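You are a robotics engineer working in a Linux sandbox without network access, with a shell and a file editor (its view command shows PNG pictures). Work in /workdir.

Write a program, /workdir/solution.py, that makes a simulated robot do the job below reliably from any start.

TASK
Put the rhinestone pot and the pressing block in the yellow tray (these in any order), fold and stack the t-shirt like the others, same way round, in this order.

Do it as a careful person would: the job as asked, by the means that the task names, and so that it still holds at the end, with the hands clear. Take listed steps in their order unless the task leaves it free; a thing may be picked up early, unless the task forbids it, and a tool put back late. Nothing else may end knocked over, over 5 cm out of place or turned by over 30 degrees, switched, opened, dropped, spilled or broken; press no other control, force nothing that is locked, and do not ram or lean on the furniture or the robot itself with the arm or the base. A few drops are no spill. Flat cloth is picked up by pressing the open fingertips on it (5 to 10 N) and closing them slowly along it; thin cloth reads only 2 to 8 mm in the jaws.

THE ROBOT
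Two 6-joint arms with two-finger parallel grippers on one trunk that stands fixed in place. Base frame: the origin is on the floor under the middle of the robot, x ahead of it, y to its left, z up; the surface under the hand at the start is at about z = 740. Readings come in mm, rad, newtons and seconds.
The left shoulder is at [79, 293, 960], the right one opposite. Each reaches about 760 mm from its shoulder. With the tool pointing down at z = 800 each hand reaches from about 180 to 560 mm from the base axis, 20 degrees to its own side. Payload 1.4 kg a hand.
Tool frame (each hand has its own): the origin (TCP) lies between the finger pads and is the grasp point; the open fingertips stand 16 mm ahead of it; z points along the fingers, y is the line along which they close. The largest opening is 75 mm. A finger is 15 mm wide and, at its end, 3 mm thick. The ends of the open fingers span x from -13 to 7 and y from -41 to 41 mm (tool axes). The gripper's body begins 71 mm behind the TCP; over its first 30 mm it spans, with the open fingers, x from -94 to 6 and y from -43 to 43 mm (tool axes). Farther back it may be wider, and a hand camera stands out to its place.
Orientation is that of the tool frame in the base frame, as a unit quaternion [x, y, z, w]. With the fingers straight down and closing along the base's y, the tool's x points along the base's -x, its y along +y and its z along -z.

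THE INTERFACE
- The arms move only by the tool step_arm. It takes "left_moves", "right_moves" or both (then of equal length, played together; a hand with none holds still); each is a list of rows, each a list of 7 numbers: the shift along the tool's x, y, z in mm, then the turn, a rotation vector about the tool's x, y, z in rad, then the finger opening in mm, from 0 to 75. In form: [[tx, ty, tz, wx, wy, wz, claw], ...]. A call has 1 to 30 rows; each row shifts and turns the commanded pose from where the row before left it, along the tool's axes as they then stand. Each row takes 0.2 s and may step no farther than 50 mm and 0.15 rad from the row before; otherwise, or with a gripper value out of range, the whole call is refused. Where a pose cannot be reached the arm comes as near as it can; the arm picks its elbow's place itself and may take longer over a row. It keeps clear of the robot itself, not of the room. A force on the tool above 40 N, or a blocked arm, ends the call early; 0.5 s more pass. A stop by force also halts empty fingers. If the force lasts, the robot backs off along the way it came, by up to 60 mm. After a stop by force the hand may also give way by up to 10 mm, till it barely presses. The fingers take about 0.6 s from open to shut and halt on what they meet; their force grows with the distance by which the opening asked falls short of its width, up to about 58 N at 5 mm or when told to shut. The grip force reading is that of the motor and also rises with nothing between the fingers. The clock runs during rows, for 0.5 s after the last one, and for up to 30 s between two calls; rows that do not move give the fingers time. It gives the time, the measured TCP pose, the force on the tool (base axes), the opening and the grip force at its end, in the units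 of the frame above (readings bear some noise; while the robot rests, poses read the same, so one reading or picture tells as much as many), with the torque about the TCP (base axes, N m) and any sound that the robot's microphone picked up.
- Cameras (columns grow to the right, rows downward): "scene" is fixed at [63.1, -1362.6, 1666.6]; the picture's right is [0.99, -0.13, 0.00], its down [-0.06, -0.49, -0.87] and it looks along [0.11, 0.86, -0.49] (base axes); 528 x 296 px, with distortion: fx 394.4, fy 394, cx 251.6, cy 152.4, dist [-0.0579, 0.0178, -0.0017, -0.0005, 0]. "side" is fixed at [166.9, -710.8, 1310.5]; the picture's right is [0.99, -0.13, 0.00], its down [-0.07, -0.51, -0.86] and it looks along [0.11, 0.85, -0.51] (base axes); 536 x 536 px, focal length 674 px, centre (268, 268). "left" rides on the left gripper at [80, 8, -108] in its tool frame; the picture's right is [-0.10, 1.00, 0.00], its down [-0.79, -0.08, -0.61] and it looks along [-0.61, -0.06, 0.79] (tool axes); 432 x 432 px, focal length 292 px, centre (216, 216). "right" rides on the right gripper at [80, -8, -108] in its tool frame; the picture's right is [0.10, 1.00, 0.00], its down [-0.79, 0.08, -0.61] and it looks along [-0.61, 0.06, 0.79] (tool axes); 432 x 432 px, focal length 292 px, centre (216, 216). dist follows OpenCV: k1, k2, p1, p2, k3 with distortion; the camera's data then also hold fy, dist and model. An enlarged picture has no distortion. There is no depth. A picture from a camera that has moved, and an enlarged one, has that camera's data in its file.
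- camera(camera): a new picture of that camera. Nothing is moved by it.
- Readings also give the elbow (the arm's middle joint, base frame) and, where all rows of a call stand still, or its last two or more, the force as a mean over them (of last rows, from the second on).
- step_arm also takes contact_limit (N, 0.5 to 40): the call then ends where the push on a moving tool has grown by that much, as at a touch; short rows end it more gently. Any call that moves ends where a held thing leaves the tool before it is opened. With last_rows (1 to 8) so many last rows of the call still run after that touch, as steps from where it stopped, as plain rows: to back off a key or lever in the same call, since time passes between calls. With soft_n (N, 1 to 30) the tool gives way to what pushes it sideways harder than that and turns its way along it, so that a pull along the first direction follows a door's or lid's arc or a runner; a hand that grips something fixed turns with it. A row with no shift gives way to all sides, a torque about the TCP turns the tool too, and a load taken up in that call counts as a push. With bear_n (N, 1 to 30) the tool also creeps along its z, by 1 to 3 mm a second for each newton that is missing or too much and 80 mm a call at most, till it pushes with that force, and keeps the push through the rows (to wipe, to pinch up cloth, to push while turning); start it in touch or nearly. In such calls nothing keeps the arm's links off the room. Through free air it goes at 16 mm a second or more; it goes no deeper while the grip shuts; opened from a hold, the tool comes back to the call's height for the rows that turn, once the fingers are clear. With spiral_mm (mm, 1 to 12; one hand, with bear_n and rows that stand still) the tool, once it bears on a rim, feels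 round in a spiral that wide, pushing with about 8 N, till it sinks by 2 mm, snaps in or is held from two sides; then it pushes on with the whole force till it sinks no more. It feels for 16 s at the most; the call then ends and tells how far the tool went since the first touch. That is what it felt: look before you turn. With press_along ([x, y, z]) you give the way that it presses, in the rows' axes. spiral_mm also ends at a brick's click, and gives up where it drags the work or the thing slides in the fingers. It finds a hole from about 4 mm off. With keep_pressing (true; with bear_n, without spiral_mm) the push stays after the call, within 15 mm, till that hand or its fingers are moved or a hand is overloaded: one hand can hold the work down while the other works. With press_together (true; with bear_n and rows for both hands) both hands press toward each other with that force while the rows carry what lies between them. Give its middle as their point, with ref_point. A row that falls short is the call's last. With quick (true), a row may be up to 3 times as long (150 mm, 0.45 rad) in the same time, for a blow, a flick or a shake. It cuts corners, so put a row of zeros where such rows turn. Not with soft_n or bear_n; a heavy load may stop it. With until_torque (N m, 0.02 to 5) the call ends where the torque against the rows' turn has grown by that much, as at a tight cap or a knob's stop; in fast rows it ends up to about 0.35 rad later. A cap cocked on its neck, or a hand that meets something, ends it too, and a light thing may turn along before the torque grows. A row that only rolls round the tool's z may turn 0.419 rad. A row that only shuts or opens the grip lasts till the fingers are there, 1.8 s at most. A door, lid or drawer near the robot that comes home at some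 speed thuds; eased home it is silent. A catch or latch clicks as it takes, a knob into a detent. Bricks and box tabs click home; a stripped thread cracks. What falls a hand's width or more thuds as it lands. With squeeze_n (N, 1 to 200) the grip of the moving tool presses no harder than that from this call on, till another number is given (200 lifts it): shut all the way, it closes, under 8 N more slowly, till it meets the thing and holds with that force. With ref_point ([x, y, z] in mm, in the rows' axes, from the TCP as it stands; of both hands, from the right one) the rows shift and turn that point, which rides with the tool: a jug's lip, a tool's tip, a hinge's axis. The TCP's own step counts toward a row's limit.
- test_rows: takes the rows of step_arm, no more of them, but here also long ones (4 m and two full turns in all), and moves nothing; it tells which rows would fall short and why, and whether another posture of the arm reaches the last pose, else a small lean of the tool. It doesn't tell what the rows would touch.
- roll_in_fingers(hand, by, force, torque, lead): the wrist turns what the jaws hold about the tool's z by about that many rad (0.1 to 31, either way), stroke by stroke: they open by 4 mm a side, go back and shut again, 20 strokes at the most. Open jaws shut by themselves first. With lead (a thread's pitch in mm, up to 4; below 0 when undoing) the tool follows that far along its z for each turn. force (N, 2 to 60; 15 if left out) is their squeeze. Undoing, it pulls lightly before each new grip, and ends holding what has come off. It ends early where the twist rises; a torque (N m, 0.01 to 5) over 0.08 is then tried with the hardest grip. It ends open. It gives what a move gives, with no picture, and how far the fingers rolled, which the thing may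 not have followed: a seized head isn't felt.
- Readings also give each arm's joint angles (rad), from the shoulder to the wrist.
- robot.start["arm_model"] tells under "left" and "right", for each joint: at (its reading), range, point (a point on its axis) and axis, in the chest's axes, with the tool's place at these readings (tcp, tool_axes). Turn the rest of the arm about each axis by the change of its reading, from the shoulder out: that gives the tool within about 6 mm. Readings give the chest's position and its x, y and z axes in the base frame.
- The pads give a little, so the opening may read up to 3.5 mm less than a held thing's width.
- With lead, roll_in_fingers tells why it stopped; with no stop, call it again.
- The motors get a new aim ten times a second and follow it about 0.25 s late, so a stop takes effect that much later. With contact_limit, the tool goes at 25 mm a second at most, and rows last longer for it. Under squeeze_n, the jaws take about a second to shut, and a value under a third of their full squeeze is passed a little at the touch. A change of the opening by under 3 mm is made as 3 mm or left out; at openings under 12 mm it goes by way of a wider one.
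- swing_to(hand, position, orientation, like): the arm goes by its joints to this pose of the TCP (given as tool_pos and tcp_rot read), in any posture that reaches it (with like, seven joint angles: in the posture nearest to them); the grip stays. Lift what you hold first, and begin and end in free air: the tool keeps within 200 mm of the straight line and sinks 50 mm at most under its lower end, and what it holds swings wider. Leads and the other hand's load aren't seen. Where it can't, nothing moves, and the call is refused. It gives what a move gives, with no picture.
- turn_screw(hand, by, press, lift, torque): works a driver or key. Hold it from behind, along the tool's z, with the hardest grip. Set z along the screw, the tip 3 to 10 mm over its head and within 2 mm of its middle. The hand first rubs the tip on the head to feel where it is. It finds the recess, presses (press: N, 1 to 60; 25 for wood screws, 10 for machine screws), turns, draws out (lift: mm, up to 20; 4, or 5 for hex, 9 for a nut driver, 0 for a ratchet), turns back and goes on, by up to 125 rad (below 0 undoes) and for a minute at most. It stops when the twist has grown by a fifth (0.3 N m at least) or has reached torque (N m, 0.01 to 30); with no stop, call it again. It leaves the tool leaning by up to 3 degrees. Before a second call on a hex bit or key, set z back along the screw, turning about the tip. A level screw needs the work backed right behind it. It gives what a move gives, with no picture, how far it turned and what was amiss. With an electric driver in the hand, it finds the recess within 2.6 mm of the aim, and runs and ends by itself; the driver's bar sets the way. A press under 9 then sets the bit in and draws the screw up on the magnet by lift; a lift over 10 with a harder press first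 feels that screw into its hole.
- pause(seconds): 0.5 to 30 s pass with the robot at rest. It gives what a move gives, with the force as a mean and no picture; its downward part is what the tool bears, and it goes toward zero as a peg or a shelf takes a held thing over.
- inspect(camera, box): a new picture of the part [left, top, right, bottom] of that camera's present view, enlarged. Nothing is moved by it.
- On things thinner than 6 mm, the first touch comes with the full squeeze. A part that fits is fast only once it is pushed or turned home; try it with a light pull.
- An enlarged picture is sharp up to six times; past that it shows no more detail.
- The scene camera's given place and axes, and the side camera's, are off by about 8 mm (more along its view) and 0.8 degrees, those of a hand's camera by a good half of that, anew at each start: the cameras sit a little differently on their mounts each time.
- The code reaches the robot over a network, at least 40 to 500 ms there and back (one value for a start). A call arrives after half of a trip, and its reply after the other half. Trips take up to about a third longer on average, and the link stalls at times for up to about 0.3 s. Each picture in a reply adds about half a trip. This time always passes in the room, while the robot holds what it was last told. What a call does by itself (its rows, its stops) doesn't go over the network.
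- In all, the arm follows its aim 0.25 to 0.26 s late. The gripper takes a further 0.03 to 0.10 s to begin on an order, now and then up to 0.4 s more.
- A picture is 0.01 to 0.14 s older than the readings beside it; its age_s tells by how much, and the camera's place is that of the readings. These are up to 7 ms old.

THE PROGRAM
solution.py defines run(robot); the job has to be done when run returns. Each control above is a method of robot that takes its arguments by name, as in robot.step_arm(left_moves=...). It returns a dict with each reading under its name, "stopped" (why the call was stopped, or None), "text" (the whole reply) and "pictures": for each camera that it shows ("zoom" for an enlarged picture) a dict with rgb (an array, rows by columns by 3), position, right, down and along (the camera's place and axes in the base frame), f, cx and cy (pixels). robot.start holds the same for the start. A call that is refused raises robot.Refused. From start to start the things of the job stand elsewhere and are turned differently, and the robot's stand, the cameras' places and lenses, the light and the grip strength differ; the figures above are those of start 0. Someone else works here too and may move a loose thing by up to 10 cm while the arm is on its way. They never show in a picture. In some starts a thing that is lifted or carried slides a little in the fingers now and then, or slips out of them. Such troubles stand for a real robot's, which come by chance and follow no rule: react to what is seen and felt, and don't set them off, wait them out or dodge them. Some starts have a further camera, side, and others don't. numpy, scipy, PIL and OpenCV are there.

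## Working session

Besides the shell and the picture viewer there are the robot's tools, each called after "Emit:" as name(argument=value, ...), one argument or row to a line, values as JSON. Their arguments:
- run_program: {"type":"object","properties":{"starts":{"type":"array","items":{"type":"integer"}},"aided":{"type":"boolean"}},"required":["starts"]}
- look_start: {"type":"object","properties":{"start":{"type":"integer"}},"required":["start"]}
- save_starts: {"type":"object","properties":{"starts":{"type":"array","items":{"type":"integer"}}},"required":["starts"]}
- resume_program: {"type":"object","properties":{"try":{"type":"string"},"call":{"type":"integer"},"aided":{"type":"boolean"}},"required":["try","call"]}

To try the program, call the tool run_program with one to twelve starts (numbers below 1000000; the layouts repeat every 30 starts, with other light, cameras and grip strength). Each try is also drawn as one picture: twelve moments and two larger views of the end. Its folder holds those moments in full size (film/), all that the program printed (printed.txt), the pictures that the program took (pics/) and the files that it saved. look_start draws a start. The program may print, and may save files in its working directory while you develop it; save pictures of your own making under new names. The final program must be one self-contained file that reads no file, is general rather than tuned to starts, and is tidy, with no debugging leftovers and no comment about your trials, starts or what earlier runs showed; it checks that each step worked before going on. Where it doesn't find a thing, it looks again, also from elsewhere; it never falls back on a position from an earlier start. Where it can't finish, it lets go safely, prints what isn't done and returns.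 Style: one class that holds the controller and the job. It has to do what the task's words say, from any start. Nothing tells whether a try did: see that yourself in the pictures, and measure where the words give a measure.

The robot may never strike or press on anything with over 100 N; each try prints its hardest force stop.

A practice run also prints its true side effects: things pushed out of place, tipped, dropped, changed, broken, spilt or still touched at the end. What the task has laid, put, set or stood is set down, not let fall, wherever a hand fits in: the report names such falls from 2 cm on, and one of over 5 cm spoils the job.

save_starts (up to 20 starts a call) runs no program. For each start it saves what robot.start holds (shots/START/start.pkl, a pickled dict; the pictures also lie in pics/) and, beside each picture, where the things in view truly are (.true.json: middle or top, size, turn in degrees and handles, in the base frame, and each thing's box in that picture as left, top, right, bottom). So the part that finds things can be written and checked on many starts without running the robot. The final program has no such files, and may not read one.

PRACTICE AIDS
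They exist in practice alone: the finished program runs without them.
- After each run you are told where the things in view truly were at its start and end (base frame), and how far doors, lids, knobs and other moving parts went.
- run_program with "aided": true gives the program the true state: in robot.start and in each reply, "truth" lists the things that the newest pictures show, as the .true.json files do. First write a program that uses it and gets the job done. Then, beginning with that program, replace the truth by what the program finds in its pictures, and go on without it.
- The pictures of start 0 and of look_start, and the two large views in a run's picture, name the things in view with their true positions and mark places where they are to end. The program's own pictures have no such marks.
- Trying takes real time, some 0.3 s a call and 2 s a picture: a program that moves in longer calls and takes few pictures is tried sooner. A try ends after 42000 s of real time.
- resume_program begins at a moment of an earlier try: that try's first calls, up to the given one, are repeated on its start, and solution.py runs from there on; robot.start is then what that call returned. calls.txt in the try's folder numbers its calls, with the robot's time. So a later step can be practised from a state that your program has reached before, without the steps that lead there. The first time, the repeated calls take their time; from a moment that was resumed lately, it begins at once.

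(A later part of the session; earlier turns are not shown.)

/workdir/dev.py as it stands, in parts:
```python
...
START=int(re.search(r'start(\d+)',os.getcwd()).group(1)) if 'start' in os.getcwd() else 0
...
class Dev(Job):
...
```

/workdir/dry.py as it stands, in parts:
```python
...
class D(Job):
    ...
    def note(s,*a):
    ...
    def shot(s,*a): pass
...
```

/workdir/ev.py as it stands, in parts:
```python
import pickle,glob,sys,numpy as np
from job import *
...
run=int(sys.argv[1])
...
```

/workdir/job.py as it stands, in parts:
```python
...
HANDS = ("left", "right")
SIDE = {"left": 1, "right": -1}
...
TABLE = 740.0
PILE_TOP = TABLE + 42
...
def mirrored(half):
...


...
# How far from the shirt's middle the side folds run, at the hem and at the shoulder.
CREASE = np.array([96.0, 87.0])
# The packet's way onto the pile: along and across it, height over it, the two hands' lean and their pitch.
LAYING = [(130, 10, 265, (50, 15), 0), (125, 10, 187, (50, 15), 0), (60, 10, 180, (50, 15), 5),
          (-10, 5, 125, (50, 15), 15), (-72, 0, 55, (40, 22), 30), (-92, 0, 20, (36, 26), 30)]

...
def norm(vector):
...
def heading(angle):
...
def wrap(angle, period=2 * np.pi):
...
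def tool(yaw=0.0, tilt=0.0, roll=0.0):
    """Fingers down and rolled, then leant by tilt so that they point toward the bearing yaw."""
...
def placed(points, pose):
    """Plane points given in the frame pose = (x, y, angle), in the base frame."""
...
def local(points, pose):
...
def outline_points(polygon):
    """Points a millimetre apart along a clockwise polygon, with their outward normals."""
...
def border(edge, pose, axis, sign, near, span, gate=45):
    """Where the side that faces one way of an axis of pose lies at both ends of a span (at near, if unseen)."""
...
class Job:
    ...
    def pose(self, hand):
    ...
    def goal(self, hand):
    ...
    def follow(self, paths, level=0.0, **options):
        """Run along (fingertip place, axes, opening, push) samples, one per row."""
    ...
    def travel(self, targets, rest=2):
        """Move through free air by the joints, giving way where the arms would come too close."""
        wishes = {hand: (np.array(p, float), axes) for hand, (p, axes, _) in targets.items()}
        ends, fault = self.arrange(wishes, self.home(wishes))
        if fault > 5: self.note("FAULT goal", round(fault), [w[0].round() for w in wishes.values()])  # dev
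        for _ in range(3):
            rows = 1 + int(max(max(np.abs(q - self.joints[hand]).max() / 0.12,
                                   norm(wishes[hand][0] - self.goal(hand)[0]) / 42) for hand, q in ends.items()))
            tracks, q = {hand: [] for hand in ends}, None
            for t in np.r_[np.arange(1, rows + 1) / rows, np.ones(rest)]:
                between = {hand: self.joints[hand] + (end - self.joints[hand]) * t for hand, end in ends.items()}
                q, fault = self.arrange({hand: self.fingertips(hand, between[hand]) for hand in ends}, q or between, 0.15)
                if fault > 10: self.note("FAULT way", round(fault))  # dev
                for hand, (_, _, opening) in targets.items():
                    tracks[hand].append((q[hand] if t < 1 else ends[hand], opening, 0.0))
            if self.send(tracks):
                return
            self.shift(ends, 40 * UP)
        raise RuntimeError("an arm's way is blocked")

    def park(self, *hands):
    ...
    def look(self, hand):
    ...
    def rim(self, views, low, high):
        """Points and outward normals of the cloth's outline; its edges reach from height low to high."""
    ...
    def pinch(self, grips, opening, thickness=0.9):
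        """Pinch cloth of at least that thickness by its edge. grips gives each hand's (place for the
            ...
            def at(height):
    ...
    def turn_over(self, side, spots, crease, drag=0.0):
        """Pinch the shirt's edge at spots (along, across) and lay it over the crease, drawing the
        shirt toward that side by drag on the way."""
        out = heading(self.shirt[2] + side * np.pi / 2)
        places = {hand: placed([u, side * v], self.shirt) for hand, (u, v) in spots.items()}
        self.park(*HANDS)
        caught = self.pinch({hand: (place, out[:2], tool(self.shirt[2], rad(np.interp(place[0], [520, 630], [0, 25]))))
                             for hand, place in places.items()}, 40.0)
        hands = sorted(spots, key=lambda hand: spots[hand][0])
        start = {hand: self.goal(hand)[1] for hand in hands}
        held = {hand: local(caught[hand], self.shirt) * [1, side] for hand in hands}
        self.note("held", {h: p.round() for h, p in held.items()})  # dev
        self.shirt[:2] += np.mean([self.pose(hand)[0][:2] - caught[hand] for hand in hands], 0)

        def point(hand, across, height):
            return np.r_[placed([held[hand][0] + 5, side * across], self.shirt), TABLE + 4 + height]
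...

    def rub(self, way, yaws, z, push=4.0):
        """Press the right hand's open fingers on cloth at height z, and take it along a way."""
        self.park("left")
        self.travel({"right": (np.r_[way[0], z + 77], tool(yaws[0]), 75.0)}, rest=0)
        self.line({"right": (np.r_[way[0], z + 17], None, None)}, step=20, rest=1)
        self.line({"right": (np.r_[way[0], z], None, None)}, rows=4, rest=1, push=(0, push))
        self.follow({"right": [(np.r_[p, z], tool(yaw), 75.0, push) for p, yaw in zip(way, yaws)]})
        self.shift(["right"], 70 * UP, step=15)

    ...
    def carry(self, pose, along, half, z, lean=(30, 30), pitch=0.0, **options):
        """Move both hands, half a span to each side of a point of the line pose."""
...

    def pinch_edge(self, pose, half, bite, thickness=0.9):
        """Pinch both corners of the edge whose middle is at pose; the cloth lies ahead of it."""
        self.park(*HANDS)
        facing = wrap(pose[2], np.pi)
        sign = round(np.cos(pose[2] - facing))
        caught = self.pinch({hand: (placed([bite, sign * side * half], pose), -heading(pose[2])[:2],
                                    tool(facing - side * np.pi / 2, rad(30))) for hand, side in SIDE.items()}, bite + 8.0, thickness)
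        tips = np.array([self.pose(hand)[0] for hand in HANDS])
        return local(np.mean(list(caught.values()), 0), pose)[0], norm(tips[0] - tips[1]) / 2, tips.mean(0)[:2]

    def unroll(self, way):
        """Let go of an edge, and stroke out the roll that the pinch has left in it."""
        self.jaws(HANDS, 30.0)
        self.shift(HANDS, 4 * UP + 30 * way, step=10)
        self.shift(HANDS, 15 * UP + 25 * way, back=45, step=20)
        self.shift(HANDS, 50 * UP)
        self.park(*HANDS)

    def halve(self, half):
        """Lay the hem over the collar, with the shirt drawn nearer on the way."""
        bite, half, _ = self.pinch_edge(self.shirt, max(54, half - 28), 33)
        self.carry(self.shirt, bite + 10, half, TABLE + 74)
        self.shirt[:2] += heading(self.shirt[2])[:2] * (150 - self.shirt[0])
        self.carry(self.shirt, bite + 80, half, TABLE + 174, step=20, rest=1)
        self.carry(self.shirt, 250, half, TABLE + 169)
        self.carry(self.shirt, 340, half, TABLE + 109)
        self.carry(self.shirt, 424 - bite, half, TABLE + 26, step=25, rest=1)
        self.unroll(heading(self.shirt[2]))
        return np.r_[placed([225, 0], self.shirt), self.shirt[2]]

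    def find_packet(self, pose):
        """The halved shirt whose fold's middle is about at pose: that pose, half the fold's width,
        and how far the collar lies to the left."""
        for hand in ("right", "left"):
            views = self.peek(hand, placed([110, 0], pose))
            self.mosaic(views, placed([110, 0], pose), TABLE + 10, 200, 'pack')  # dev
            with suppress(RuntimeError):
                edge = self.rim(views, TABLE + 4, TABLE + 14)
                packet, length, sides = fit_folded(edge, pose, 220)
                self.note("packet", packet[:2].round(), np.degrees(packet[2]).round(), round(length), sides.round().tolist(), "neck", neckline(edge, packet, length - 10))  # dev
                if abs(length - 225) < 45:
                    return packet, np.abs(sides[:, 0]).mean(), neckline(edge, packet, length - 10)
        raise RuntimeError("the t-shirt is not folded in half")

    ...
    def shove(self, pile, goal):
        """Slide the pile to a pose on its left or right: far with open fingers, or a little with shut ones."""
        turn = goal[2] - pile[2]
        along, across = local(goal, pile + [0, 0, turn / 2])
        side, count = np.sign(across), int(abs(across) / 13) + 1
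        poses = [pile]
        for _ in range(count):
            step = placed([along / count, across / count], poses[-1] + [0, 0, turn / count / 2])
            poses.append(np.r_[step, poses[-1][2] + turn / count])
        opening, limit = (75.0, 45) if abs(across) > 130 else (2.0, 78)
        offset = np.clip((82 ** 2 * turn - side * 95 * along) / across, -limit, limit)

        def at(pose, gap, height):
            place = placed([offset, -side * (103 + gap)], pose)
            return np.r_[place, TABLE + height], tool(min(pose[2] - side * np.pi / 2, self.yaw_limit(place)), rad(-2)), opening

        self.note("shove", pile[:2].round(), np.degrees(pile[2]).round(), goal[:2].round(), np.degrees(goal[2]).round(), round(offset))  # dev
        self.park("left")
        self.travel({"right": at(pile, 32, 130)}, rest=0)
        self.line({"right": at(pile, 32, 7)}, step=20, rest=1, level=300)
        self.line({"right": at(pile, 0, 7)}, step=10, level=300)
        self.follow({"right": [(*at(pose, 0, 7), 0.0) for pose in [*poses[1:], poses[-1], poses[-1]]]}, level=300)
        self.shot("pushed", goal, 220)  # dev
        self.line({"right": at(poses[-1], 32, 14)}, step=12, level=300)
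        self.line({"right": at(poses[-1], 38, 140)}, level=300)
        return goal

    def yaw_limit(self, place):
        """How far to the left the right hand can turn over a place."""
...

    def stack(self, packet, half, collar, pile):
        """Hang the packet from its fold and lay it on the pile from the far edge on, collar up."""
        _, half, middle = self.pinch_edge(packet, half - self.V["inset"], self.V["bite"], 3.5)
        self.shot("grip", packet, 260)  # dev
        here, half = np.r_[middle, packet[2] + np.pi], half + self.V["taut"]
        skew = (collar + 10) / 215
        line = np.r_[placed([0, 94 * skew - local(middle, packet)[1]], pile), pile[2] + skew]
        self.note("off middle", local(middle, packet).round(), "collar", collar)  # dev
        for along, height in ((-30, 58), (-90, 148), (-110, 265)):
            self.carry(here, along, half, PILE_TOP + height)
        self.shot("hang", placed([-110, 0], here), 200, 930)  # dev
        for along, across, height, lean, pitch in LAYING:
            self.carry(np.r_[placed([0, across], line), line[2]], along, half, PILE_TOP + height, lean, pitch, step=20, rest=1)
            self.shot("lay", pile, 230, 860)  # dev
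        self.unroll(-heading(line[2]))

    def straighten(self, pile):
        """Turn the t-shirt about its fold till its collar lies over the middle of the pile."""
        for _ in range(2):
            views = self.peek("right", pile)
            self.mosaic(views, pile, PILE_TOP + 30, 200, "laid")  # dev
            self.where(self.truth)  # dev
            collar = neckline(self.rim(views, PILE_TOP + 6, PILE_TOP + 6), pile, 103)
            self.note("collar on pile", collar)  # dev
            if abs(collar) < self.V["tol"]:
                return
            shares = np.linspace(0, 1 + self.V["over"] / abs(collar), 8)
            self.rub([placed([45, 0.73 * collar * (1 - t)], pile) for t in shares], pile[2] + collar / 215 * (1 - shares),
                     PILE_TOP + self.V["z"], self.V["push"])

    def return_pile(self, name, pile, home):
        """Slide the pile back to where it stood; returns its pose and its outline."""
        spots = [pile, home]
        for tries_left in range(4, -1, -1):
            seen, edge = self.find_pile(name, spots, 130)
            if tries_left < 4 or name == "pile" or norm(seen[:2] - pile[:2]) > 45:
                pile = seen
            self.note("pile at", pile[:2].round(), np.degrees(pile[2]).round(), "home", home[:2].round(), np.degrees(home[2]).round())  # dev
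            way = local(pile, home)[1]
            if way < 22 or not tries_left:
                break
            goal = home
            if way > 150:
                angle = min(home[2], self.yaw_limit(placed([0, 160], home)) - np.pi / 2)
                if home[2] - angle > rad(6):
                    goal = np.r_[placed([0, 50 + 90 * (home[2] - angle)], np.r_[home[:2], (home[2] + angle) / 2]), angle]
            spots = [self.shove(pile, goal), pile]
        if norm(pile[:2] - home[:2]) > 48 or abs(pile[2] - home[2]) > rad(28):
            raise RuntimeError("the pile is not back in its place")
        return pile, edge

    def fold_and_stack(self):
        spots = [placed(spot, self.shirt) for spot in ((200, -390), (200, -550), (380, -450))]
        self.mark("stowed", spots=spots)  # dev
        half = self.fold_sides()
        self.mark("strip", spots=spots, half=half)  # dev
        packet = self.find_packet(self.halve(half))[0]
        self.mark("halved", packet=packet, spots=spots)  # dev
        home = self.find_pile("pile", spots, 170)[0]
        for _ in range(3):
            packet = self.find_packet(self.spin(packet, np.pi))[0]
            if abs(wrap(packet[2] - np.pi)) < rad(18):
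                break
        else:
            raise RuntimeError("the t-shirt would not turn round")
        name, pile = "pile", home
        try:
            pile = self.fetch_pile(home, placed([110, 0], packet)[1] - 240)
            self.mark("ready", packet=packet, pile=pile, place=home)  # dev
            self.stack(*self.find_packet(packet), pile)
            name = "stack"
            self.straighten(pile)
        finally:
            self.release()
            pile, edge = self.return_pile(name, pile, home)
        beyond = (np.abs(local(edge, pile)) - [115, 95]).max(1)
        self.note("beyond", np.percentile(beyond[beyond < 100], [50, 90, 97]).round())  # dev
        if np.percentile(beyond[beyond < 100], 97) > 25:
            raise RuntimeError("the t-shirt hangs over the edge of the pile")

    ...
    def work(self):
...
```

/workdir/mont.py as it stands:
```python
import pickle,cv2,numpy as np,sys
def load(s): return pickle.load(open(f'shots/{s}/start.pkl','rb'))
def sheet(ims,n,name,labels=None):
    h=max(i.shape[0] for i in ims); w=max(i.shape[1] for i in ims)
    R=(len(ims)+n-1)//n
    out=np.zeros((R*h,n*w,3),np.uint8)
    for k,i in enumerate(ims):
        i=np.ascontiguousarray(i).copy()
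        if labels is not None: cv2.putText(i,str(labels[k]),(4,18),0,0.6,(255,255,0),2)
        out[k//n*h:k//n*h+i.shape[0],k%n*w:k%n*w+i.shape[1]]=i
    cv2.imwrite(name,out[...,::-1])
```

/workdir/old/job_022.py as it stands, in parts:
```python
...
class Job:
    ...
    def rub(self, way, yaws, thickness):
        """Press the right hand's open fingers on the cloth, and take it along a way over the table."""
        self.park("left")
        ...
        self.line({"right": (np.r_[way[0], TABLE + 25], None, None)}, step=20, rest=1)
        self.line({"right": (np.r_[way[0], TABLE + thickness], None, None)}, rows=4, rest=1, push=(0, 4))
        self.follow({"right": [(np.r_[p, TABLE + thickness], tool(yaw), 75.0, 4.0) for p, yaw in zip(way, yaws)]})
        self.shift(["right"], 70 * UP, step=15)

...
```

```bash
cd /workdir && cp job.py old/job_023.py && python - <<'EOF'
s=open('job.py').read()
def rep(a,b):
    global s
    assert s.count(a)==1,(s.count(a),a); s=s.replace(a,b)
rep("CREASE = np.array([96.0, 87.0])","CREASE = np.array([98.0, 84.0])")
rep("(-72, 0, 55, (40, 22), 30), (-92, 0, 20, (36, 26), 30)]","(-74, 0, 55, (40, 22), 30), (-96, 0, 20, (36, 26), 30)]")
# rub back to table only
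rep('''def rub(self, way, yaws, z, push=4.0):
        """Press the right hand's open fingers on cloth at height z, and take it along a way."""''','''def rub(self, way, yaws, z):
        """Press the right hand's open fingers on cloth at height z, and take it along a way over the table."""''')
rep("rows=4, rest=1, push=(0, push))","rows=4, rest=1, push=(0, 4))")
rep("tool(yaw), 75.0, push) for p","tool(yaw), 75.0, 4.0) for p")
a=s.index("    def straighten(self"); b=s.index("    def return_pile"); s=s[:a]+s[b:]
rep("            self.straighten(pile)\n","")
# shove
rep("int(abs(across) / 13) + 1","int(abs(across) / 8) + 1")
rep('''        self.follow({"right": [(*at(pose, 0, 7), 0.0) for pose in [*poses[1:], poses[-1], poses[-1]]]}, level=300)
        self.shot("pushed", goal, 220)  # dev
        self.line({"right": at(poses[-1], 32, 14)}, step=12, level=300)
        self.line({"right": at(poses[-1], 38, 140)}, level=300)
        return goal
''','''        self.follow({"right": [(*at(pose, 0, 7), 0.0) for pose in [*poses[1:], poses[-1], poses[-1]]]}, level=300)
        self.shot("pushed", goal, 220)  # dev
        reached = min(poses, key=lambda pose: norm(at(pose, 0, 7)[0] - self.goal("right")[0]))
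        self.line({"right": at(reached, 32, 14)}, step=12, level=300)
        self.line({"right": at(reached, 38, 140)}, level=300)
        return reached
''')
rep('''        for _ in range(3):
            way = y - pile[1]''','''        for _ in range(5):
            way = y - pile[1]''')
# pinch_edge
a=s.index("    def pinch_edge(self"); b=s.index("    def unroll(self")
s=s[:a]+'''    def over_edge(self, pose, along, half):
        """For the edge whose middle is at pose, with the cloth ahead of it: each hand's place on its
        own side, the outward direction and the tool's axes."""
        facing = wrap(pose[2], np.pi)
        sign = round(np.cos(pose[2] - facing))
        return {hand: (placed([along, sign * side * half], pose), -heading(pose[2])[:2],
                       tool(facing - side * np.pi / 2, rad(30))) for hand, side in SIDE.items()}

    def pinch_edge(self, pose, half, bite, opening, thickness=0.9):
        """Pinch both corners of an edge; returns how deep and how wide each hand has taken it."""
        caught = self.pinch(self.over_edge(pose, bite, half), opening, thickness)
        return np.array([(local(caught[hand], pose)[0], local(self.pose(hand)[0], pose)[1]) for hand in HANDS]).T

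'''+s[b:]
rep('''        bite, half, _ = self.pinch_edge(self.shirt, max(54, half - 28), 33)
''','''        self.park(*HANDS)
        bite, half = np.abs(self.pinch_edge(self.shirt, max(54, half - 28), 33, 40.0)).mean(1)
''')
rep('''                self.note("packet", packet[:2]''','''                packet[2] -= np.diff(border(edge, packet, 0, -1, 0, (-70, 70), 30))[0] / 140
                self.note("packet", packet[:2]''')
a=s.index("    def stack(self"); b=s.index("    def return_pile")
s=s[:a]+'''    def sight_fold(self, packet, half):
        """The fold's pose and half its width, as each hand sees its own corner from just above it."""
        self.park(*HANDS)
        self.travel({hand: (np.r_[place, TABLE + 70], axes, 75.0)
                     for hand, (place, _, axes) in self.over_edge(packet, 15, half - 24).items()})
        corners = []
        for hand, side in SIDE.items():
            edge = self.rim([self.look(hand)], TABLE + 4, TABLE + 14)
            corners.append((border(edge, packet, 0, -1, 0, (-side * 20, -side * 75), 28).mean(),
                            border(edge, packet, 1, -side, -side * half, (15, 90), 22).mean()))
        self.note("sight", np.round(corners).tolist(), "half", round(half))  # dev
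        turn, width = np.subtract(*corners) * [1 / 110, -1]
        return np.r_[placed(np.mean(corners, 0), packet), packet[2] + turn], width / 2

    def stack(self, packet, half, collar, pile):
        """Hang the packet from its fold and lay it on the pile from the far edge on, collar up."""
        fold, half = self.sight_fold(packet, half)
        bites, widths = self.pinch_edge(fold, half - self.V["inset"], self.V["bite"], self.V["bite"] + 12.0, 3.2)
        self.shot("grip", packet, 260)  # dev
        half = np.abs(widths).mean() + 4
        skew = (collar + 10) / 215 + (bites[1] - bites[0]) / (2 * half) + fold[2] - packet[2]
        line = np.r_[placed([0, 94 * skew - widths.mean()], pile + fold - packet), pile[2] + skew]
        self.note("bites", bites.round(), widths.round(), "collar", collar, "shift", (fold - packet)[:2].round(), "turn", np.degrees(fold - packet)[2].round(1), "skew", np.degrees(skew).round(1))  # dev
        here = np.r_[placed([bites.mean() / 2, widths.mean()], fold), fold[2] + np.pi]
        for along, height in ((-30, 58), (-90, 148), (-110, 265)):
            self.carry(here, along, half, PILE_TOP + height)
        self.shot("hang", placed([-110, 0], here), 200, 930)  # dev
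        for along, across, height, lean, pitch in LAYING:
            self.carry(np.r_[placed([0, across], line), line[2]], along, half, PILE_TOP + height, lean, pitch, step=20, rest=1)
            self.shot("lay", pile, 230, 860)  # dev
        self.unroll(-heading(line[2]))

'''+s[b:]
open('job.py','w').write(s)
EOF
python - <<'EOF'
# check the signs of the geometry on synthetic data
from job import *
pack=np.array([550,10,np.pi]); true=np.array([545,14,np.pi+0.06])
p,n=outline_points(mirrored([(0,88),(220,88)])); edge=np.c_[placed(p,true),placed(n,true*[0,0,1])]
c=[(border(edge,pack,0,-1,0,(-s*20,-s*75),28).mean(),border(edge,pack,1,-s,-s*86,(15,90),22).mean()) for s in (1,-1)]
t,w=np.subtract(*c)*[1/110,-1]; print(c,t,w/2,placed(np.mean(c,0),pack))
pk=pack.copy(); pk[2]-=np.diff(border(edge,pk,0,-1,0,(-70,70),30))[0]/140; print(pk[2]-np.pi)
EOF
```

```text
[(np.float64(7.613329606535669), np.float64(-89.30520638398448)), (np.float64(1.9061601074709023), np.float64(87.01197810588806))] 0.05188335908240697 88.15859224493627 [545.24025514  11.14661414]
0.05972089792829616
```

```bash
cd /workdir && sed -i 's|\[1 / 110, -1\]|[1 / 95, -1]|' job.py && python - <<'EOF'
import glob,re,numpy as np,subprocess
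for run in (22,23):
  ev={l.split()[0]:re.search(r'neck\((\S+) (\S+)',l).groups() for l in subprocess.run(['python','ev.py',str(run)],capture_output=True,text=True).stdout.strip().split('\n')}
  out=[]
  for d in sorted(glob.glob(f'runs/0{run}_*')):
    L=open(d+'/log.txt').read().split('MARK ready')[1].split('\n'); P=[l for l in L if ' pinch ' in l]
    e=[np.array(re.search(r'err\[(.*?)\]',l).group(1).split(),float) for l in P]
    out.append((e[4][0]-e[5][0],e[6][0]-e[7][0],int(ev[d[-2:]][1])))
  print(run,out,np.mean(out,0))
EOF
```

```text
22 [(np.float64(1.0), np.float64(1.0), 8), (np.float64(-7.0), np.float64(-9.0), -2), (np.float64(0.0), np.float64(2.0), -24), (np.float64(-4.0), np.float64(-3.0), 1), (np.float64(-11.0), np.float64(-10.0), -29), (np.float64(0.0), np.float64(2.0), -32), (np.float64(-6.0), np.float64(-4.0), 14), (np.float64(2.0), np.float64(4.0), -37), (np.float64(-3.0), np.float64(-5.0), -50), (np.float64(2.0), np.float64(2.0), -18), (np.float64(3.0), np.float64(2.0), -9), (np.float64(2.0), np.float64(2.0), -25)] [ -1.75        -1.33333333 -16.91666667]
23 [(np.float64(-1.0), np.float64(2.0), -7), (np.float64(5.0), np.float64(-2.0), -6), (np.float64(-2.0), np.float64(-1.0), -7), (np.float64(1.0), np.float64(2.0), -4), (np.float64(-2.0), np.float64(1.0), 0), (np.float64(1.0), np.float64(-1.0), -8), (np.float64(0.0), np.float64(-3.0), -13), (np.float64(-2.0), np.float64(1.0), 1), (np.float64(-3.0), np.float64(-3.0), 39), (np.float64(-5.0), np.float64(-4.0), 12), (np.float64(3.0), np.float64(4.0), -9), (np.float64(-1.0), np.float64(0.0), -11)] [-0.5        -0.33333333 -1.08333333]
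```

```bash
cd /workdir && sed -i 's|skew = (collar + 10) / 215|skew = (collar + 14) / 215|' job.py && cat > t.py <<'EOF'
STARTS=[78,79,70,92,96,97,101,103,104,110,111,112]
def run(robot):
    k=STARTS.index(START)
    Dev.V=dict(inset=24,bite=(42,37)[k%2])
    d=Dev(robot); d.note(Dev.V)
    try: d.work()
    except Exception: d.note(traceback.format_exc()); print('CRASH')
EOF
python dry.py 0 7 19 & python dry.py 3 26 11; wait; python dry.py 2 -v | grep -A14 " sight " | cut -c1-150; cat job.py dev.py t.py > solution.py
```

```text
2 sight_fold sight [[0.0, -90.0], [-0.0, 90.0]] half 90
   pinch left [524. 103. 810.] [-90   0 -30]
   pinch right [524. -33. 810.] [90  0 30]
   pinch left [524. 103. 757.] [-90   0 -30]
   pinch right [524. -33. 757.] [90  0 30]
   pinch left [524. 103. 747.] [-90   0 -30]
   pinch right [524. -33. 747.] [90  0 30]
   pinch left [524. 103. 747.] [-90   0 -30]
   pinch right [524. -33. 747.] [90  0 30]
   pinch left [524. 103. 761.] [-90   0 -30]
   pinch right [524. -33. 761.] [90  0 30]
2 stack bites [44. 44.] [-68.  68.] collar 20.0 shift [0. 0.] turn 0.0 skew 9.1
   stack left [488. 107. 840.] [-90   0 -30]
   stack right [488. -37. 840.] [90  0 30]
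   stack left [428. 107. 930.] [-90   0 -30]
```

Emit:
run_program(
  starts=[78,79,70,92,96,97,101,103,104,110,111,112],
  aided=true,
)

```text
start 78: the program ran to its end; ended at 475 s after 233 calls; force stops 0; side effects: none; picture: runs/024_start78/film.png
truly, at the start (base frame, mm): rhinestone pot middle [348.0, 248.0, 756.0], turned 24.0 degrees; yellow tray top [535.0, 196.0, 744.0], turned -119.0 degrees; pressing block middle [374.0, 100.0, 753.0], turned -93.0 degrees; teal t-shirt middle [543.0, -170.0, 742.0], its own corners (two of the hem, then the upper outer ends) [[312.0, -337.0, 742.0], [312.0, -4.0, 742.0], [658.0, 82.0, 743.0], [658.0, -422.0, 743.0]], the middle of its top edge [746.0, -170.0, 742.0], 100% lying open; yellow tray middle [535.0, 196.0, 752.0], turned -119.0 degrees
truly, at the end (base frame, mm): rhinestone pot middle [572.0, 176.0, 760.0], turned 55.0 degrees; yellow tray top [535.0, 196.0, 744.0], turned -119.0 degrees; pressing block middle [511.0, 212.0, 757.0], turned -30.0 degrees; teal t-shirt middle [419.0, -546.0, 795.0], its own corners (two of the hem, then the upper outer ends) [[506.0, -486.0, 786.0], [519.0, -596.0, 784.0], [485.0, -507.0, 791.0], [444.0, -599.0, 791.0]], the middle of its top edge [534.0, -549.0, 783.0], 26% lying open; folded teal t-shirt middle [456.0, -552.0, 771.0], turned -92.0 degrees; folded teal t-shirt middle [467.0, -553.0, 750.0], turned -92.0 degrees; yellow tray middle [535.0, 196.0, 752.0], turned -119.0 degrees

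start 79: the program ran to its end; ended at 463 s after 234 calls; force stops 0; side effects: none; picture: runs/024_start79/film.png
truly, at the start (base frame, mm): rhinestone pot middle [405.0, 402.0, 756.0], turned -50.0 degrees; yellow tray top [487.0, 268.0, 744.0], turned -90.0 degrees; pressing block middle [323.0, 227.0, 753.0], turned -8.0 degrees; teal t-shirt middle [443.0, -70.0, 742.0], its own corners (two of the hem, then the upper outer ends) [[212.0, -237.0, 742.0], [212.0, 96.0, 742.0], [558.0, 182.0, 743.0], [558.0, -322.0, 743.0]], the middle of its top edge [646.0, -70.0, 742.0], 100% lying open; yellow tray middle [487.0, 268.0, 752.0], turned -90.0 degrees
truly, at the end (base frame, mm): rhinestone pot middle [533.0, 275.0, 760.0], turned -46.0 degrees; yellow tray top [487.0, 268.0, 744.0], turned -90.0 degrees; pressing block middle [460.0, 265.0, 757.0], turned 0.0 degrees; teal t-shirt middle [460.0, -461.0, 794.0], its own corners (two of the hem, then the upper outer ends) [[528.0, -395.0, 786.0], [556.0, -500.0, 786.0], [502.0, -393.0, 798.0], [521.0, -505.0, 800.0]], the middle of its top edge [580.0, -436.0, 783.0], 28% lying open; folded teal t-shirt middle [489.0, -467.0, 771.0], turned -83.0 degrees; yellow tray middle [487.0, 268.0, 752.0], turned -90.0 degrees; folded teal t-shirt middle [500.0, -455.0, 750.0], turned -81.0 degrees

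start 70: the program ran to its end; ended at 459 s after 232 calls; force stops 0; side effects: none; picture: runs/024_start70/film.png
truly, at the start (base frame, mm): rhinestone pot middle [259.0, 252.0, 756.0], turned -107.0 degrees; yellow tray top [487.0, 218.0, 744.0], turned -90.0 degrees; pressing block middle [323.0, 155.0, 753.0], turned 10.0 degrees; teal t-shirt middle [443.0, -120.0, 742.0], its own corners (two of the hem, then the upper outer ends) [[212.0, -287.0, 742.0], [212.0, 46.0, 742.0], [558.0, 132.0, 743.0], [558.0, -372.0, 743.0]], the middle of its top edge [646.0, -120.0, 742.0], 100% lying open; yellow tray middle [487.0, 218.0, 752.0], turned -90.0 degrees
truly, at the end (base frame, mm): rhinestone pot middle [535.0, 217.0, 760.0], turned -47.0 degrees; yellow tray top [487.0, 218.0, 744.0], turned -90.0 degrees; pressing block middle [457.0, 220.0, 757.0], turned -2.0 degrees; teal t-shirt middle [421.0, -479.0, 792.0], its own corners (two of the hem, then the upper outer ends) [[487.0, -414.0, 785.0], [503.0, -533.0, 787.0], [462.0, -403.0, 795.0], [492.0, -521.0, 788.0]], the middle of its top edge [552.0, -461.0, 783.0], 28% lying open; folded teal t-shirt middle [441.0, -504.0, 771.0], turned -91.0 degrees; folded teal t-shirt middle [451.0, -499.0, 750.0], turned -91.0 degrees; yellow tray middle [487.0, 218.0, 752.0], turned -90.0 degrees

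start 92: the program ran to its end; ended at 435 s after 221 calls; force stops 0; side effects: none; picture: runs/024_start92/film.png
truly, at the start (base frame, mm): rhinestone pot middle [457.0, 309.0, 756.0], turned -174.0 degrees; yellow tray top [587.0, 218.0, 744.0], turned -90.0 degrees; pressing block middle [384.0, 151.0, 753.0], turned 147.0 degrees; teal t-shirt middle [543.0, -120.0, 742.0], its own corners (two of the hem, then the upper outer ends) [[312.0, -287.0, 742.0], [312.0, 46.0, 742.0], [658.0, 132.0, 743.0], [658.0, -372.0, 743.0]], the middle of its top edge [746.0, -120.0, 742.0], 100% lying open; yellow tray middle [587.0, 218.0, 752.0], turned -90.0 degrees
truly, at the end (base frame, mm): rhinestone pot middle [633.0, 227.0, 760.0], turned -172.0 degrees; yellow tray top [587.0, 220.0, 744.0], turned -89.0 degrees; pressing block middle [564.0, 219.0, 757.0], turned -179.0 degrees; teal t-shirt middle [454.0, -515.0, 792.0], its own corners (two of the hem, then the upper outer ends) [[533.0, -419.0, 749.0], [515.0, -602.0, 792.0], [527.0, -518.0, 786.0], [503.0, -533.0, 787.0]], the middle of its top edge [579.0, -532.0, 783.0], 31% lying open; folded teal t-shirt middle [491.0, -525.0, 771.0], turned -99.0 degrees; folded teal t-shirt middle [498.0, -528.0, 750.0], turned -98.0 degrees; yellow tray middle [587.0, 220.0, 752.0], turned -89.0 degrees

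start 96: the program ran to its end; ended at 465 s after 219 calls; force stops 0; side effects: none; picture: runs/024_start96/film.png
truly, at the start (base frame, mm): rhinestone pot middle [507.0, 419.0, 756.0], turned -152.0 degrees; yellow tray top [587.0, 268.0, 744.0], turned -90.0 degrees; pressing block middle [425.0, 195.0, 753.0], turned -82.0 degrees; teal t-shirt middle [543.0, -70.0, 742.0], its own corners (two of the hem, then the upper outer ends) [[312.0, -237.0, 742.0], [312.0, 96.0, 742.0], [658.0, 182.0, 743.0], [658.0, -322.0, 743.0]], the middle of its top edge [746.0, -70.0, 742.0], 100% lying open; yellow tray middle [587.0, 268.0, 752.0], turned -90.0 degrees
truly, at the end (base frame, mm): rhinestone pot middle [636.0, 272.0, 760.0], turned -152.0 degrees; yellow tray top [587.0, 268.0, 744.0], turned -90.0 degrees; pressing block middle [559.0, 267.0, 757.0], turned -1.0 degrees; teal t-shirt middle [407.0, -461.0, 790.0], its own corners (two of the hem, then the upper outer ends) [[449.0, -387.0, 786.0], [532.0, -480.0, 788.0], [451.0, -385.0, 792.0], [449.0, -474.0, 790.0]], the middle of its top edge [490.0, -374.0, 784.0], 27% lying open; folded teal t-shirt middle [466.0, -467.0, 771.0], turned -72.0 degrees; folded teal t-shirt middle [476.0, -460.0, 750.0], turned -73.0 degrees; yellow tray middle [587.0, 268.0, 752.0], turned -90.0 degrees

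start 97: the program ran to its end; ended at 466 s after 230 calls; force stops 0; side effects: none; picture: runs/024_start97/film.png
truly, at the start (base frame, mm): rhinestone pot middle [365.0, 263.0, 756.0], turned 100.0 degrees; yellow tray top [587.0, 168.0, 744.0], turned -90.0 degrees; pressing block middle [417.0, 172.0, 753.0], turned 12.0 degrees; teal t-shirt middle [543.0, -170.0, 742.0], its own corners (two of the hem, then the upper outer ends) [[312.0, -337.0, 742.0], [312.0, -4.0, 742.0], [658.0, 82.0, 743.0], [658.0, -422.0, 743.0]], the middle of its top edge [746.0, -170.0, 742.0], 100% lying open; yellow tray middle [587.0, 168.0, 752.0], turned -90.0 degrees
truly, at the end (base frame, mm): rhinestone pot middle [629.0, 174.0, 760.0], turned 101.0 degrees; yellow tray top [587.0, 168.0, 744.0], turned -90.0 degrees; pressing block middle [557.0, 164.0, 757.0], turned -2.0 degrees; teal t-shirt middle [442.0, -567.0, 791.0], its own corners (two of the hem, then the upper outer ends) [[449.0, -473.0, 758.0], [533.0, -550.0, 793.0], [466.0, -504.0, 789.0], [488.0, -566.0, 799.0]], the middle of its top edge [541.0, -490.0, 783.0], 27% lying open; folded teal t-shirt middle [502.0, -565.0, 771.0], turned -63.0 degrees; folded teal t-shirt middle [507.0, -563.0, 750.0], turned -62.0 degrees; yellow tray middle [587.0, 168.0, 752.0], turned -90.0 degrees

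start 101: the program ran to its end; ended at 442 s after 229 calls; force stops 0; side effects: none; picture: runs/024_start101/film.png
truly, at the start (base frame, mm): rhinestone pot middle [362.0, 352.0, 756.0], turned 91.0 degrees; yellow tray top [522.0, 317.0, 744.0], turned -93.0 degrees; pressing block middle [364.0, 262.0, 753.0], turned -109.0 degrees; teal t-shirt middle [543.0, -70.0, 742.0], its own corners (two of the hem, then the upper outer ends) [[312.0, -237.0, 742.0], [312.0, 96.0, 742.0], [658.0, 182.0, 743.0], [658.0, -322.0, 743.0]], the middle of its top edge [746.0, -70.0, 742.0], 100% lying open; yellow tray middle [522.0, 317.0, 752.0], turned -93.0 degrees
truly, at the end (base frame, mm): rhinestone pot middle [570.0, 319.0, 760.0], turned 88.0 degrees; yellow tray top [522.0, 317.0, 744.0], turned -93.0 degrees; pressing block middle [491.0, 321.0, 757.0], turned 176.0 degrees; teal t-shirt middle [428.0, -427.0, 792.0], its own corners (two of the hem, then the upper outer ends) [[479.0, -351.0, 782.0], [523.0, -468.0, 786.0], [472.0, -384.0, 788.0], [465.0, -448.0, 788.0]], the middle of its top edge [544.0, -372.0, 783.0], 27% lying open; folded teal t-shirt middle [481.0, -443.0, 771.0], turned -82.0 degrees; folded teal t-shirt middle [492.0, -435.0, 750.0], turned -83.0 degrees; yellow tray middle [522.0, 317.0, 752.0], turned -93.0 degrees

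start 103: the program ran to its end; ended at 498 s after 221 calls; force stops 0; side effects: none; picture: runs/024_start103/film.png
truly, at the start (base frame, mm): rhinestone pot middle [338.0, 358.0, 756.0], turned -160.0 degrees; yellow tray top [537.0, 268.0, 744.0], turned -90.0 degrees; pressing block middle [410.0, 357.0, 753.0], turned 80.0 degrees; teal t-shirt middle [493.0, -70.0, 742.0], its own corners (two of the hem, then the upper outer ends) [[262.0, -237.0, 742.0], [262.0, 96.0, 742.0], [608.0, 182.0, 743.0], [608.0, -322.0, 743.0]], the middle of its top edge [696.0, -70.0, 742.0], 100% lying open; yellow tray middle [537.0, 268.0, 752.0], turned -90.0 degrees
truly, at the end (base frame, mm): rhinestone pot middle [588.0, 271.0, 760.0], turned -160.0 degrees; yellow tray top [537.0, 268.0, 744.0], turned -90.0 degrees; pressing block middle [500.0, 269.0, 757.0], turned 0.0 degrees; teal t-shirt middle [461.0, -428.0, 794.0], its own corners (two of the hem, then the upper outer ends) [[522.0, -337.0, 756.0], [530.0, -496.0, 791.0], [525.0, -404.0, 783.0], [502.0, -450.0, 789.0]], the middle of its top edge [595.0, -432.0, 783.0], 29% lying open; folded teal t-shirt middle [499.0, -454.0, 771.0], turned -101.0 degrees; folded teal t-shirt middle [508.0, -458.0, 750.0], turned -100.0 degrees; yellow tray middle [537.0, 268.0, 752.0], turned -90.0 degrees

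start 104: the program ran to its end; ended at 447 s after 220 calls; force stops 0; side effects: none; picture: runs/024_start104/film.png
truly, at the start (base frame, mm): rhinestone pot middle [304.0, 172.0, 756.0], turned -69.0 degrees; yellow tray top [537.0, 218.0, 744.0], turned -90.0 degrees; pressing block middle [410.0, 109.0, 753.0], turned -154.0 degrees; teal t-shirt middle [493.0, -120.0, 742.0], its own corners (two of the hem, then the upper outer ends) [[262.0, -287.0, 742.0], [262.0, 46.0, 742.0], [608.0, 132.0, 743.0], [608.0, -372.0, 743.0]], the middle of its top edge [696.0, -120.0, 742.0], 100% lying open; yellow tray middle [537.0, 218.0, 752.0], turned -90.0 degrees; folded teal t-shirt middle [446.0, -502.0, 771.0], turned -72.0 degrees
truly, at the end (base frame, mm): rhinestone pot middle [585.0, 215.0, 760.0], turned -101.0 degrees; yellow tray top [537.0, 218.0, 744.0], turned -90.0 degrees; pressing block middle [509.0, 220.0, 757.0], turned 178.0 degrees; teal t-shirt middle [397.0, -501.0, 798.0], its own corners (two of the hem, then the upper outer ends) [[452.0, -438.0, 783.0], [461.0, -527.0, 796.0], [457.0, -476.0, 786.0], [451.0, -525.0, 797.0]], the middle of its top edge [533.0, -510.0, 783.0], 28% lying open; folded teal t-shirt middle [444.0, -504.0, 771.0], turned -84.0 degrees; folded teal t-shirt middle [457.0, -500.0, 750.0], turned -86.0 degrees; yellow tray middle [537.0, 218.0, 752.0], turned -90.0 degrees

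start 110: the program ran to its end; ended at 529 s after 236 calls; force stops 0; side effects: none; picture: runs/024_start110/film.png
truly, at the start (base frame, mm): rhinestone pot middle [283.0, 136.0, 756.0], turned 86.0 degrees; yellow tray top [487.0, 168.0, 744.0], turned -90.0 degrees; pressing block middle [257.0, 46.0, 753.0], turned -79.0 degrees; teal t-shirt middle [443.0, -170.0, 742.0], its own corners (two of the hem, then the upper outer ends) [[212.0, -337.0, 742.0], [212.0, -4.0, 742.0], [558.0, 82.0, 743.0], [558.0, -422.0, 743.0]], the middle of its top edge [646.0, -170.0, 742.0], 100% lying open; yellow tray middle [487.0, 168.0, 752.0], turned -90.0 degrees
truly, at the end (base frame, mm): rhinestone pot middle [528.0, 168.0, 760.0], turned 27.0 degrees; yellow tray top [487.0, 168.0, 744.0], turned -90.0 degrees; pressing block middle [461.0, 164.0, 757.0], turned -1.0 degrees; teal t-shirt middle [363.0, -546.0, 796.0], its own corners (two of the hem, then the upper outer ends) [[393.0, -476.0, 790.0], [476.0, -544.0, 785.0], [397.0, -472.0, 803.0], [425.0, -555.0, 794.0]], the middle of its top edge [473.0, -494.0, 783.0], 28% lying open; folded teal t-shirt middle [395.0, -532.0, 771.0], turned -62.0 degrees; folded teal t-shirt middle [404.0, -531.0, 750.0], turned -63.0 degrees; yellow tray middle [487.0, 168.0, 752.0], turned -90.0 degrees

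start 111: the program ran to its end; ended at 493 s after 234 calls; force stops 0; side effects: none; picture: runs/024_start111/film.png
truly, at the start (base frame, mm): rhinestone pot middle [279.0, 60.0, 756.0], turned 24.0 degrees; yellow tray top [487.0, 168.0, 744.0], turned -90.0 degrees; pressing block middle [267.0, 159.0, 753.0], turned 69.0 degrees; teal t-shirt middle [443.0, -170.0, 742.0], its own corners (two of the hem, then the upper outer ends) [[212.0, -337.0, 742.0], [212.0, -4.0, 742.0], [558.0, 82.0, 743.0], [558.0, -422.0, 743.0]], the middle of its top edge [646.0, -170.0, 742.0], 100% lying open; yellow tray middle [487.0, 168.0, 752.0], turned -90.0 degrees; folded teal t-shirt middle [494.0, -537.0, 771.0], turned -93.0 degrees
truly, at the end (base frame, mm): rhinestone pot middle [536.0, 171.0, 760.0], turned -7.0 degrees; yellow tray top [487.0, 168.0, 744.0], turned -90.0 degrees; pressing block middle [451.0, 169.0, 757.0], turned 0.0 degrees; teal t-shirt middle [460.0, -517.0, 794.0], its own corners (two of the hem, then the upper outer ends) [[518.0, -483.0, 785.0], [538.0, -581.0, 786.0], [532.0, -480.0, 789.0], [514.0, -578.0, 796.0]], the middle of its top edge [591.0, -513.0, 783.0], 27% lying open; folded teal t-shirt middle [492.0, -538.0, 771.0], turned -95.0 degrees; folded teal t-shirt middle [502.0, -536.0, 750.0], turned -94.0 degrees; yellow tray middle [487.0, 168.0, 752.0], turned -90.0 degrees

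start 112: the program ran to its end; ended at 558 s after 257 calls; force stops 0; side effects: none; picture: runs/024_start112/film.png
truly, at the start (base frame, mm): rhinestone pot middle [318.0, 342.0, 756.0], turned 67.0 degrees; yellow tray top [487.0, 268.0, 744.0], turned -90.0 degrees; pressing block middle [260.0, 194.0, 753.0], turned -168.0 degrees; teal t-shirt middle [443.0, -70.0, 742.0], its own corners (two of the hem, then the upper outer ends) [[212.0, -237.0, 742.0], [212.0, 96.0, 742.0], [558.0, 182.0, 743.0], [558.0, -322.0, 743.0]], the middle of its top edge [646.0, -70.0, 742.0], 100% lying open; yellow tray middle [487.0, 268.0, 752.0], turned -90.0 degrees
truly, at the end (base frame, mm): rhinestone pot middle [530.0, 271.0, 760.0], turned 67.0 degrees; yellow tray top [487.0, 268.0, 744.0], turned -90.0 degrees; pressing block middle [454.0, 270.0, 757.0], turned -180.0 degrees; teal t-shirt middle [343.0, -471.0, 794.0], its own corners (two of the hem, then the upper outer ends) [[401.0, -405.0, 789.0], [429.0, -529.0, 792.0], [438.0, -450.0, 783.0], [403.0, -507.0, 788.0]], the middle of its top edge [466.0, -451.0, 783.0], 31% lying open; folded teal t-shirt middle [375.0, -459.0, 771.0], turned -82.0 degrees; folded teal t-shirt middle [389.0, -451.0, 750.0], turned -83.0 degrees; yellow tray middle [487.0, 268.0, 752.0], turned -90.0 degrees
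```

```bash
cd /workdir; python ev.py 24; for d in runs/024_start*; do echo "== ${d#runs/024_start} $(head -1 $d/log.txt | cut -c1-110) $(cat $d/printed.txt | head -3)"; grep -E "MISSED|REFOLD|FAULT|TROUBLE|sight |bites|beyond|Traceback" $d/log.txt | cut -c1-130 | tr '\n' ';'; grep -B2 "  bites" $d/log.txt | grep " pinch " | sed 's/.* pinch \(.\) .*\(w[0-9.]* g[0-9.]*\)/\1 \2/' | tr '\n' ' '; echo; done; python st.py 24 220 6 'pack:-1,stack:0'
```

```text
70 ctr(-20 24 10) neck(109 45 1) top31 op0.29 C 68 132 -25|-131 80 18|-101 -71 17|119 -34 6 hem 45 92 2|63 -28 5 
78 ctr(-38 4 13) neck(77 5 1) top38 op0.26 C 60 94 7|-143 76 4|-123 -74 13|84 -76 10 hem 48 68 4|64 -42 2 
79 ctr(-28 9 12) neck(95 18 1) top32 op0.28 C 75 108 0|-135 70 20|-110 -80 21|95 -72 3 hem 47 67 4|63 -42 4 
92 ctr(-38 4 10) neck(89 7 1) top31 op0.32 C 82 87 5|-141 69 14|-132 -79 20|74 -104 3 hem 29 111 -31|36 -72 10 
96 ctr(-55 23 9) neck(53 79 1) top31 op0.27 C 10 127 -35|-163 76 -3|-123 -80 15|84 -29 12 hem 6 81 5|58 -32 5 
97 ctr(-54 25 10) neck(68 49 1) top34 op0.27 C 67 102 -9|-167 74 6|-126 -70 6|81 -47 2 hem -8 107 -31|36 -0 11 
101 ctr(-49 24 10) neck(73 61 1) top37 op0.28 C 69 108 -21|-158 78 0|-126 -77 26|86 -37 7 hem 12 92 0|39 -31 4 
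103 ctr(-41 18 12) neck(90 41 1) top35 op0.3 C 89 98 0|-148 78 19|-111 -85 25|99 -49 10 hem 5 119 -23|39 -34 10 
104 ctr(-45 9 16) neck(89 -16 1) top44 op0.28 C 102 40 1|-130 88 20|-135 -65 25|67 -102 1 hem 16 65 1|15 -25 14 
110 ctr(-34 4 14) neck(86 -3 1) top37 op0.28 C 66 94 5|-139 71 11|-114 -85 20|90 -82 6 hem 25 50 8|65 -49 3 
111 ctr(-34 18 12) neck(95 34 1) top38 op0.28 C 72 110 -7|-151 61 11|-122 -67 10|120 -17 5 hem 21 57 3|49 -39 4 
112 ctr(-34 -9 12) neck(90 -5 1) top36 op0.3 C 74 84 12|-137 65 30|-129 -82 3|78 -115 -4 hem 32 48 7|42 -77 10 
== 101    {'inset': 24, 'bite': 42} 
   sight [[19.0, -90.0], [8.0, 83.0]] half 90;   bites [42. 43.] [-62.  58.] collar -2.0 shift [-13.   5.] turn 6.7 skew 10.3;   beyond [-4.  9. 20.];l w7.3 g44.6 r w7.3 g22.7 
== 103    {'inset': 24, 'bite': 37} 
   sight [[14.0, -93.0], [5.0, 90.0]] half 93;   bites [40. 39.] [-69.  64.] collar 18.0 shift [-9.  3.] turn 5.9 skew 13.9;   beyond [-5.  6. 18.];l w5.4 g59.8 r w6.6 g60.2 
== 104    {'inset': 24, 'bite': 42} 
   sight [[11.0, -82.0], [12.0, 83.0]] half 85;   bites [46. 45.] [-56.  54.] collar 15.0 shift [-12.   0.] turn -0.1 skew 7.2;   beyond [-10.  -1.   8.];l w8.4 g9.9 r w6.3 g42.1 
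== 110    {'inset': 24, 'bite': 37} 
   sight [[10.0, -88.0], [12.0, 85.0]] half 89;   bites [42. 41.] [-63.  61.] collar 17.0 shift [-11.   1.] turn -1.0 skew 6.6;   FAULT 6 [array([ 206., -227.,  802.]), array([ 248., -351.,  802.])];   FAULT 6 [array([ 206., -227.,  802.]), array([ 248., -351.,  802.])];   beyond [-5.  1.  4.];l w7.4 g17.6 r w6.6 g19.7 
== 111    {'inset': 24, 'bite': 42} 
   sight [[12.0, -83.0], [8.0, 76.0]] half 83;   bites [46. 44.] [-55.  51.] collar 20.0 shift [-10.   4.] turn 2.4 skew 10.4;   beyond [-5.  4. 14.];l w4.8 g54.8 r w6.0 g43.8 
== 112    {'inset': 24, 'bite': 37} 
   TROUBLE ['stopped in row 4 (left hand): the held thing left the tool; the commanded pose is now the measured one'];   sight [[0.0, -88.0], [12.0, 85.0]] half 88;   MISSED ['left'];   TROUBLE ['stopped in row 2 (left hand): the held thing left the tool; the commanded pose is now the measured one'];   bites [54. 40.] [-59.  62.] collar 22.0 shift [-5.  3.] turn -7.1 skew -3.4;   beyond [-2.  7. 11.];l w7.8 g9.8 l w7.6 g9.5 
== 70    {'inset': 24, 'bite': 42} 
   sight [[10.0, -86.0], [4.0, 81.0]] half 86;   bites [44. 43.] [-56.  54.] collar 11.0 shift [-6.  4.] turn 4.0 skew 10.0;   beyond [-4.  2. 10.];l w7.9 g9.8 r w7.9 g9.6 
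== 78    {'inset': 24, 'bite': 42} 
   sight [[14.0, -84.0], [14.0, 81.0]] half 84;   bites [44. 42.] [-58.  57.] collar 8.0 shift [-14.   1.] turn -0.3 skew 4.3;   beyond [-7. -2.  1.];l w8.0 g11.2 r w7.2 g17.1 
== 79    {'inset': 24, 'bite': 37} 
   sight [[6.0, -90.0], [5.0, 90.0]] half 90;   bites [40. 40.] [-66.  62.] collar 21.0 shift [-5.  1.] turn 1.0 skew 10.6;   beyond [-6.  0.  3.];l w4.0 g57.8 r w7.0 g15.0 
== 92    {'inset': 24, 'bite': 37} 
   sight [[15.0, -74.0], [13.0, 89.0]] half 92;   bites [38. 41.] [-56.  53.] collar -7.0 shift [-15.  -5.] turn 0.8 skew 3.9;   beyond [-4.  8. 14.];l w5.5 g53.1 r w7.0 g16.2 
== 96    {'inset': 24, 'bite': 42} 
   sight [[18.0, -90.0], [8.0, 86.0]] half 90;   bites [45. 45.] [-63.  58.] collar -1.0 shift [-13.   3.] turn 5.9 skew 9.5;   beyond [-4. 10. 16.];l w9.1 g50.9 r w8.2 g9.6 
== 97    {'inset': 24, 'bite': 37} 
   sight [[20.0, -79.0], [9.0, 85.0]] half 88;   bites [40. 43.] [-59.  51.] collar 14.0 shift [-14.  -1.] turn 6.6 skew 15.6;   beyond [-3.  7. 13.];l w8.5 g20.9 r w7.8 g22.5 
```

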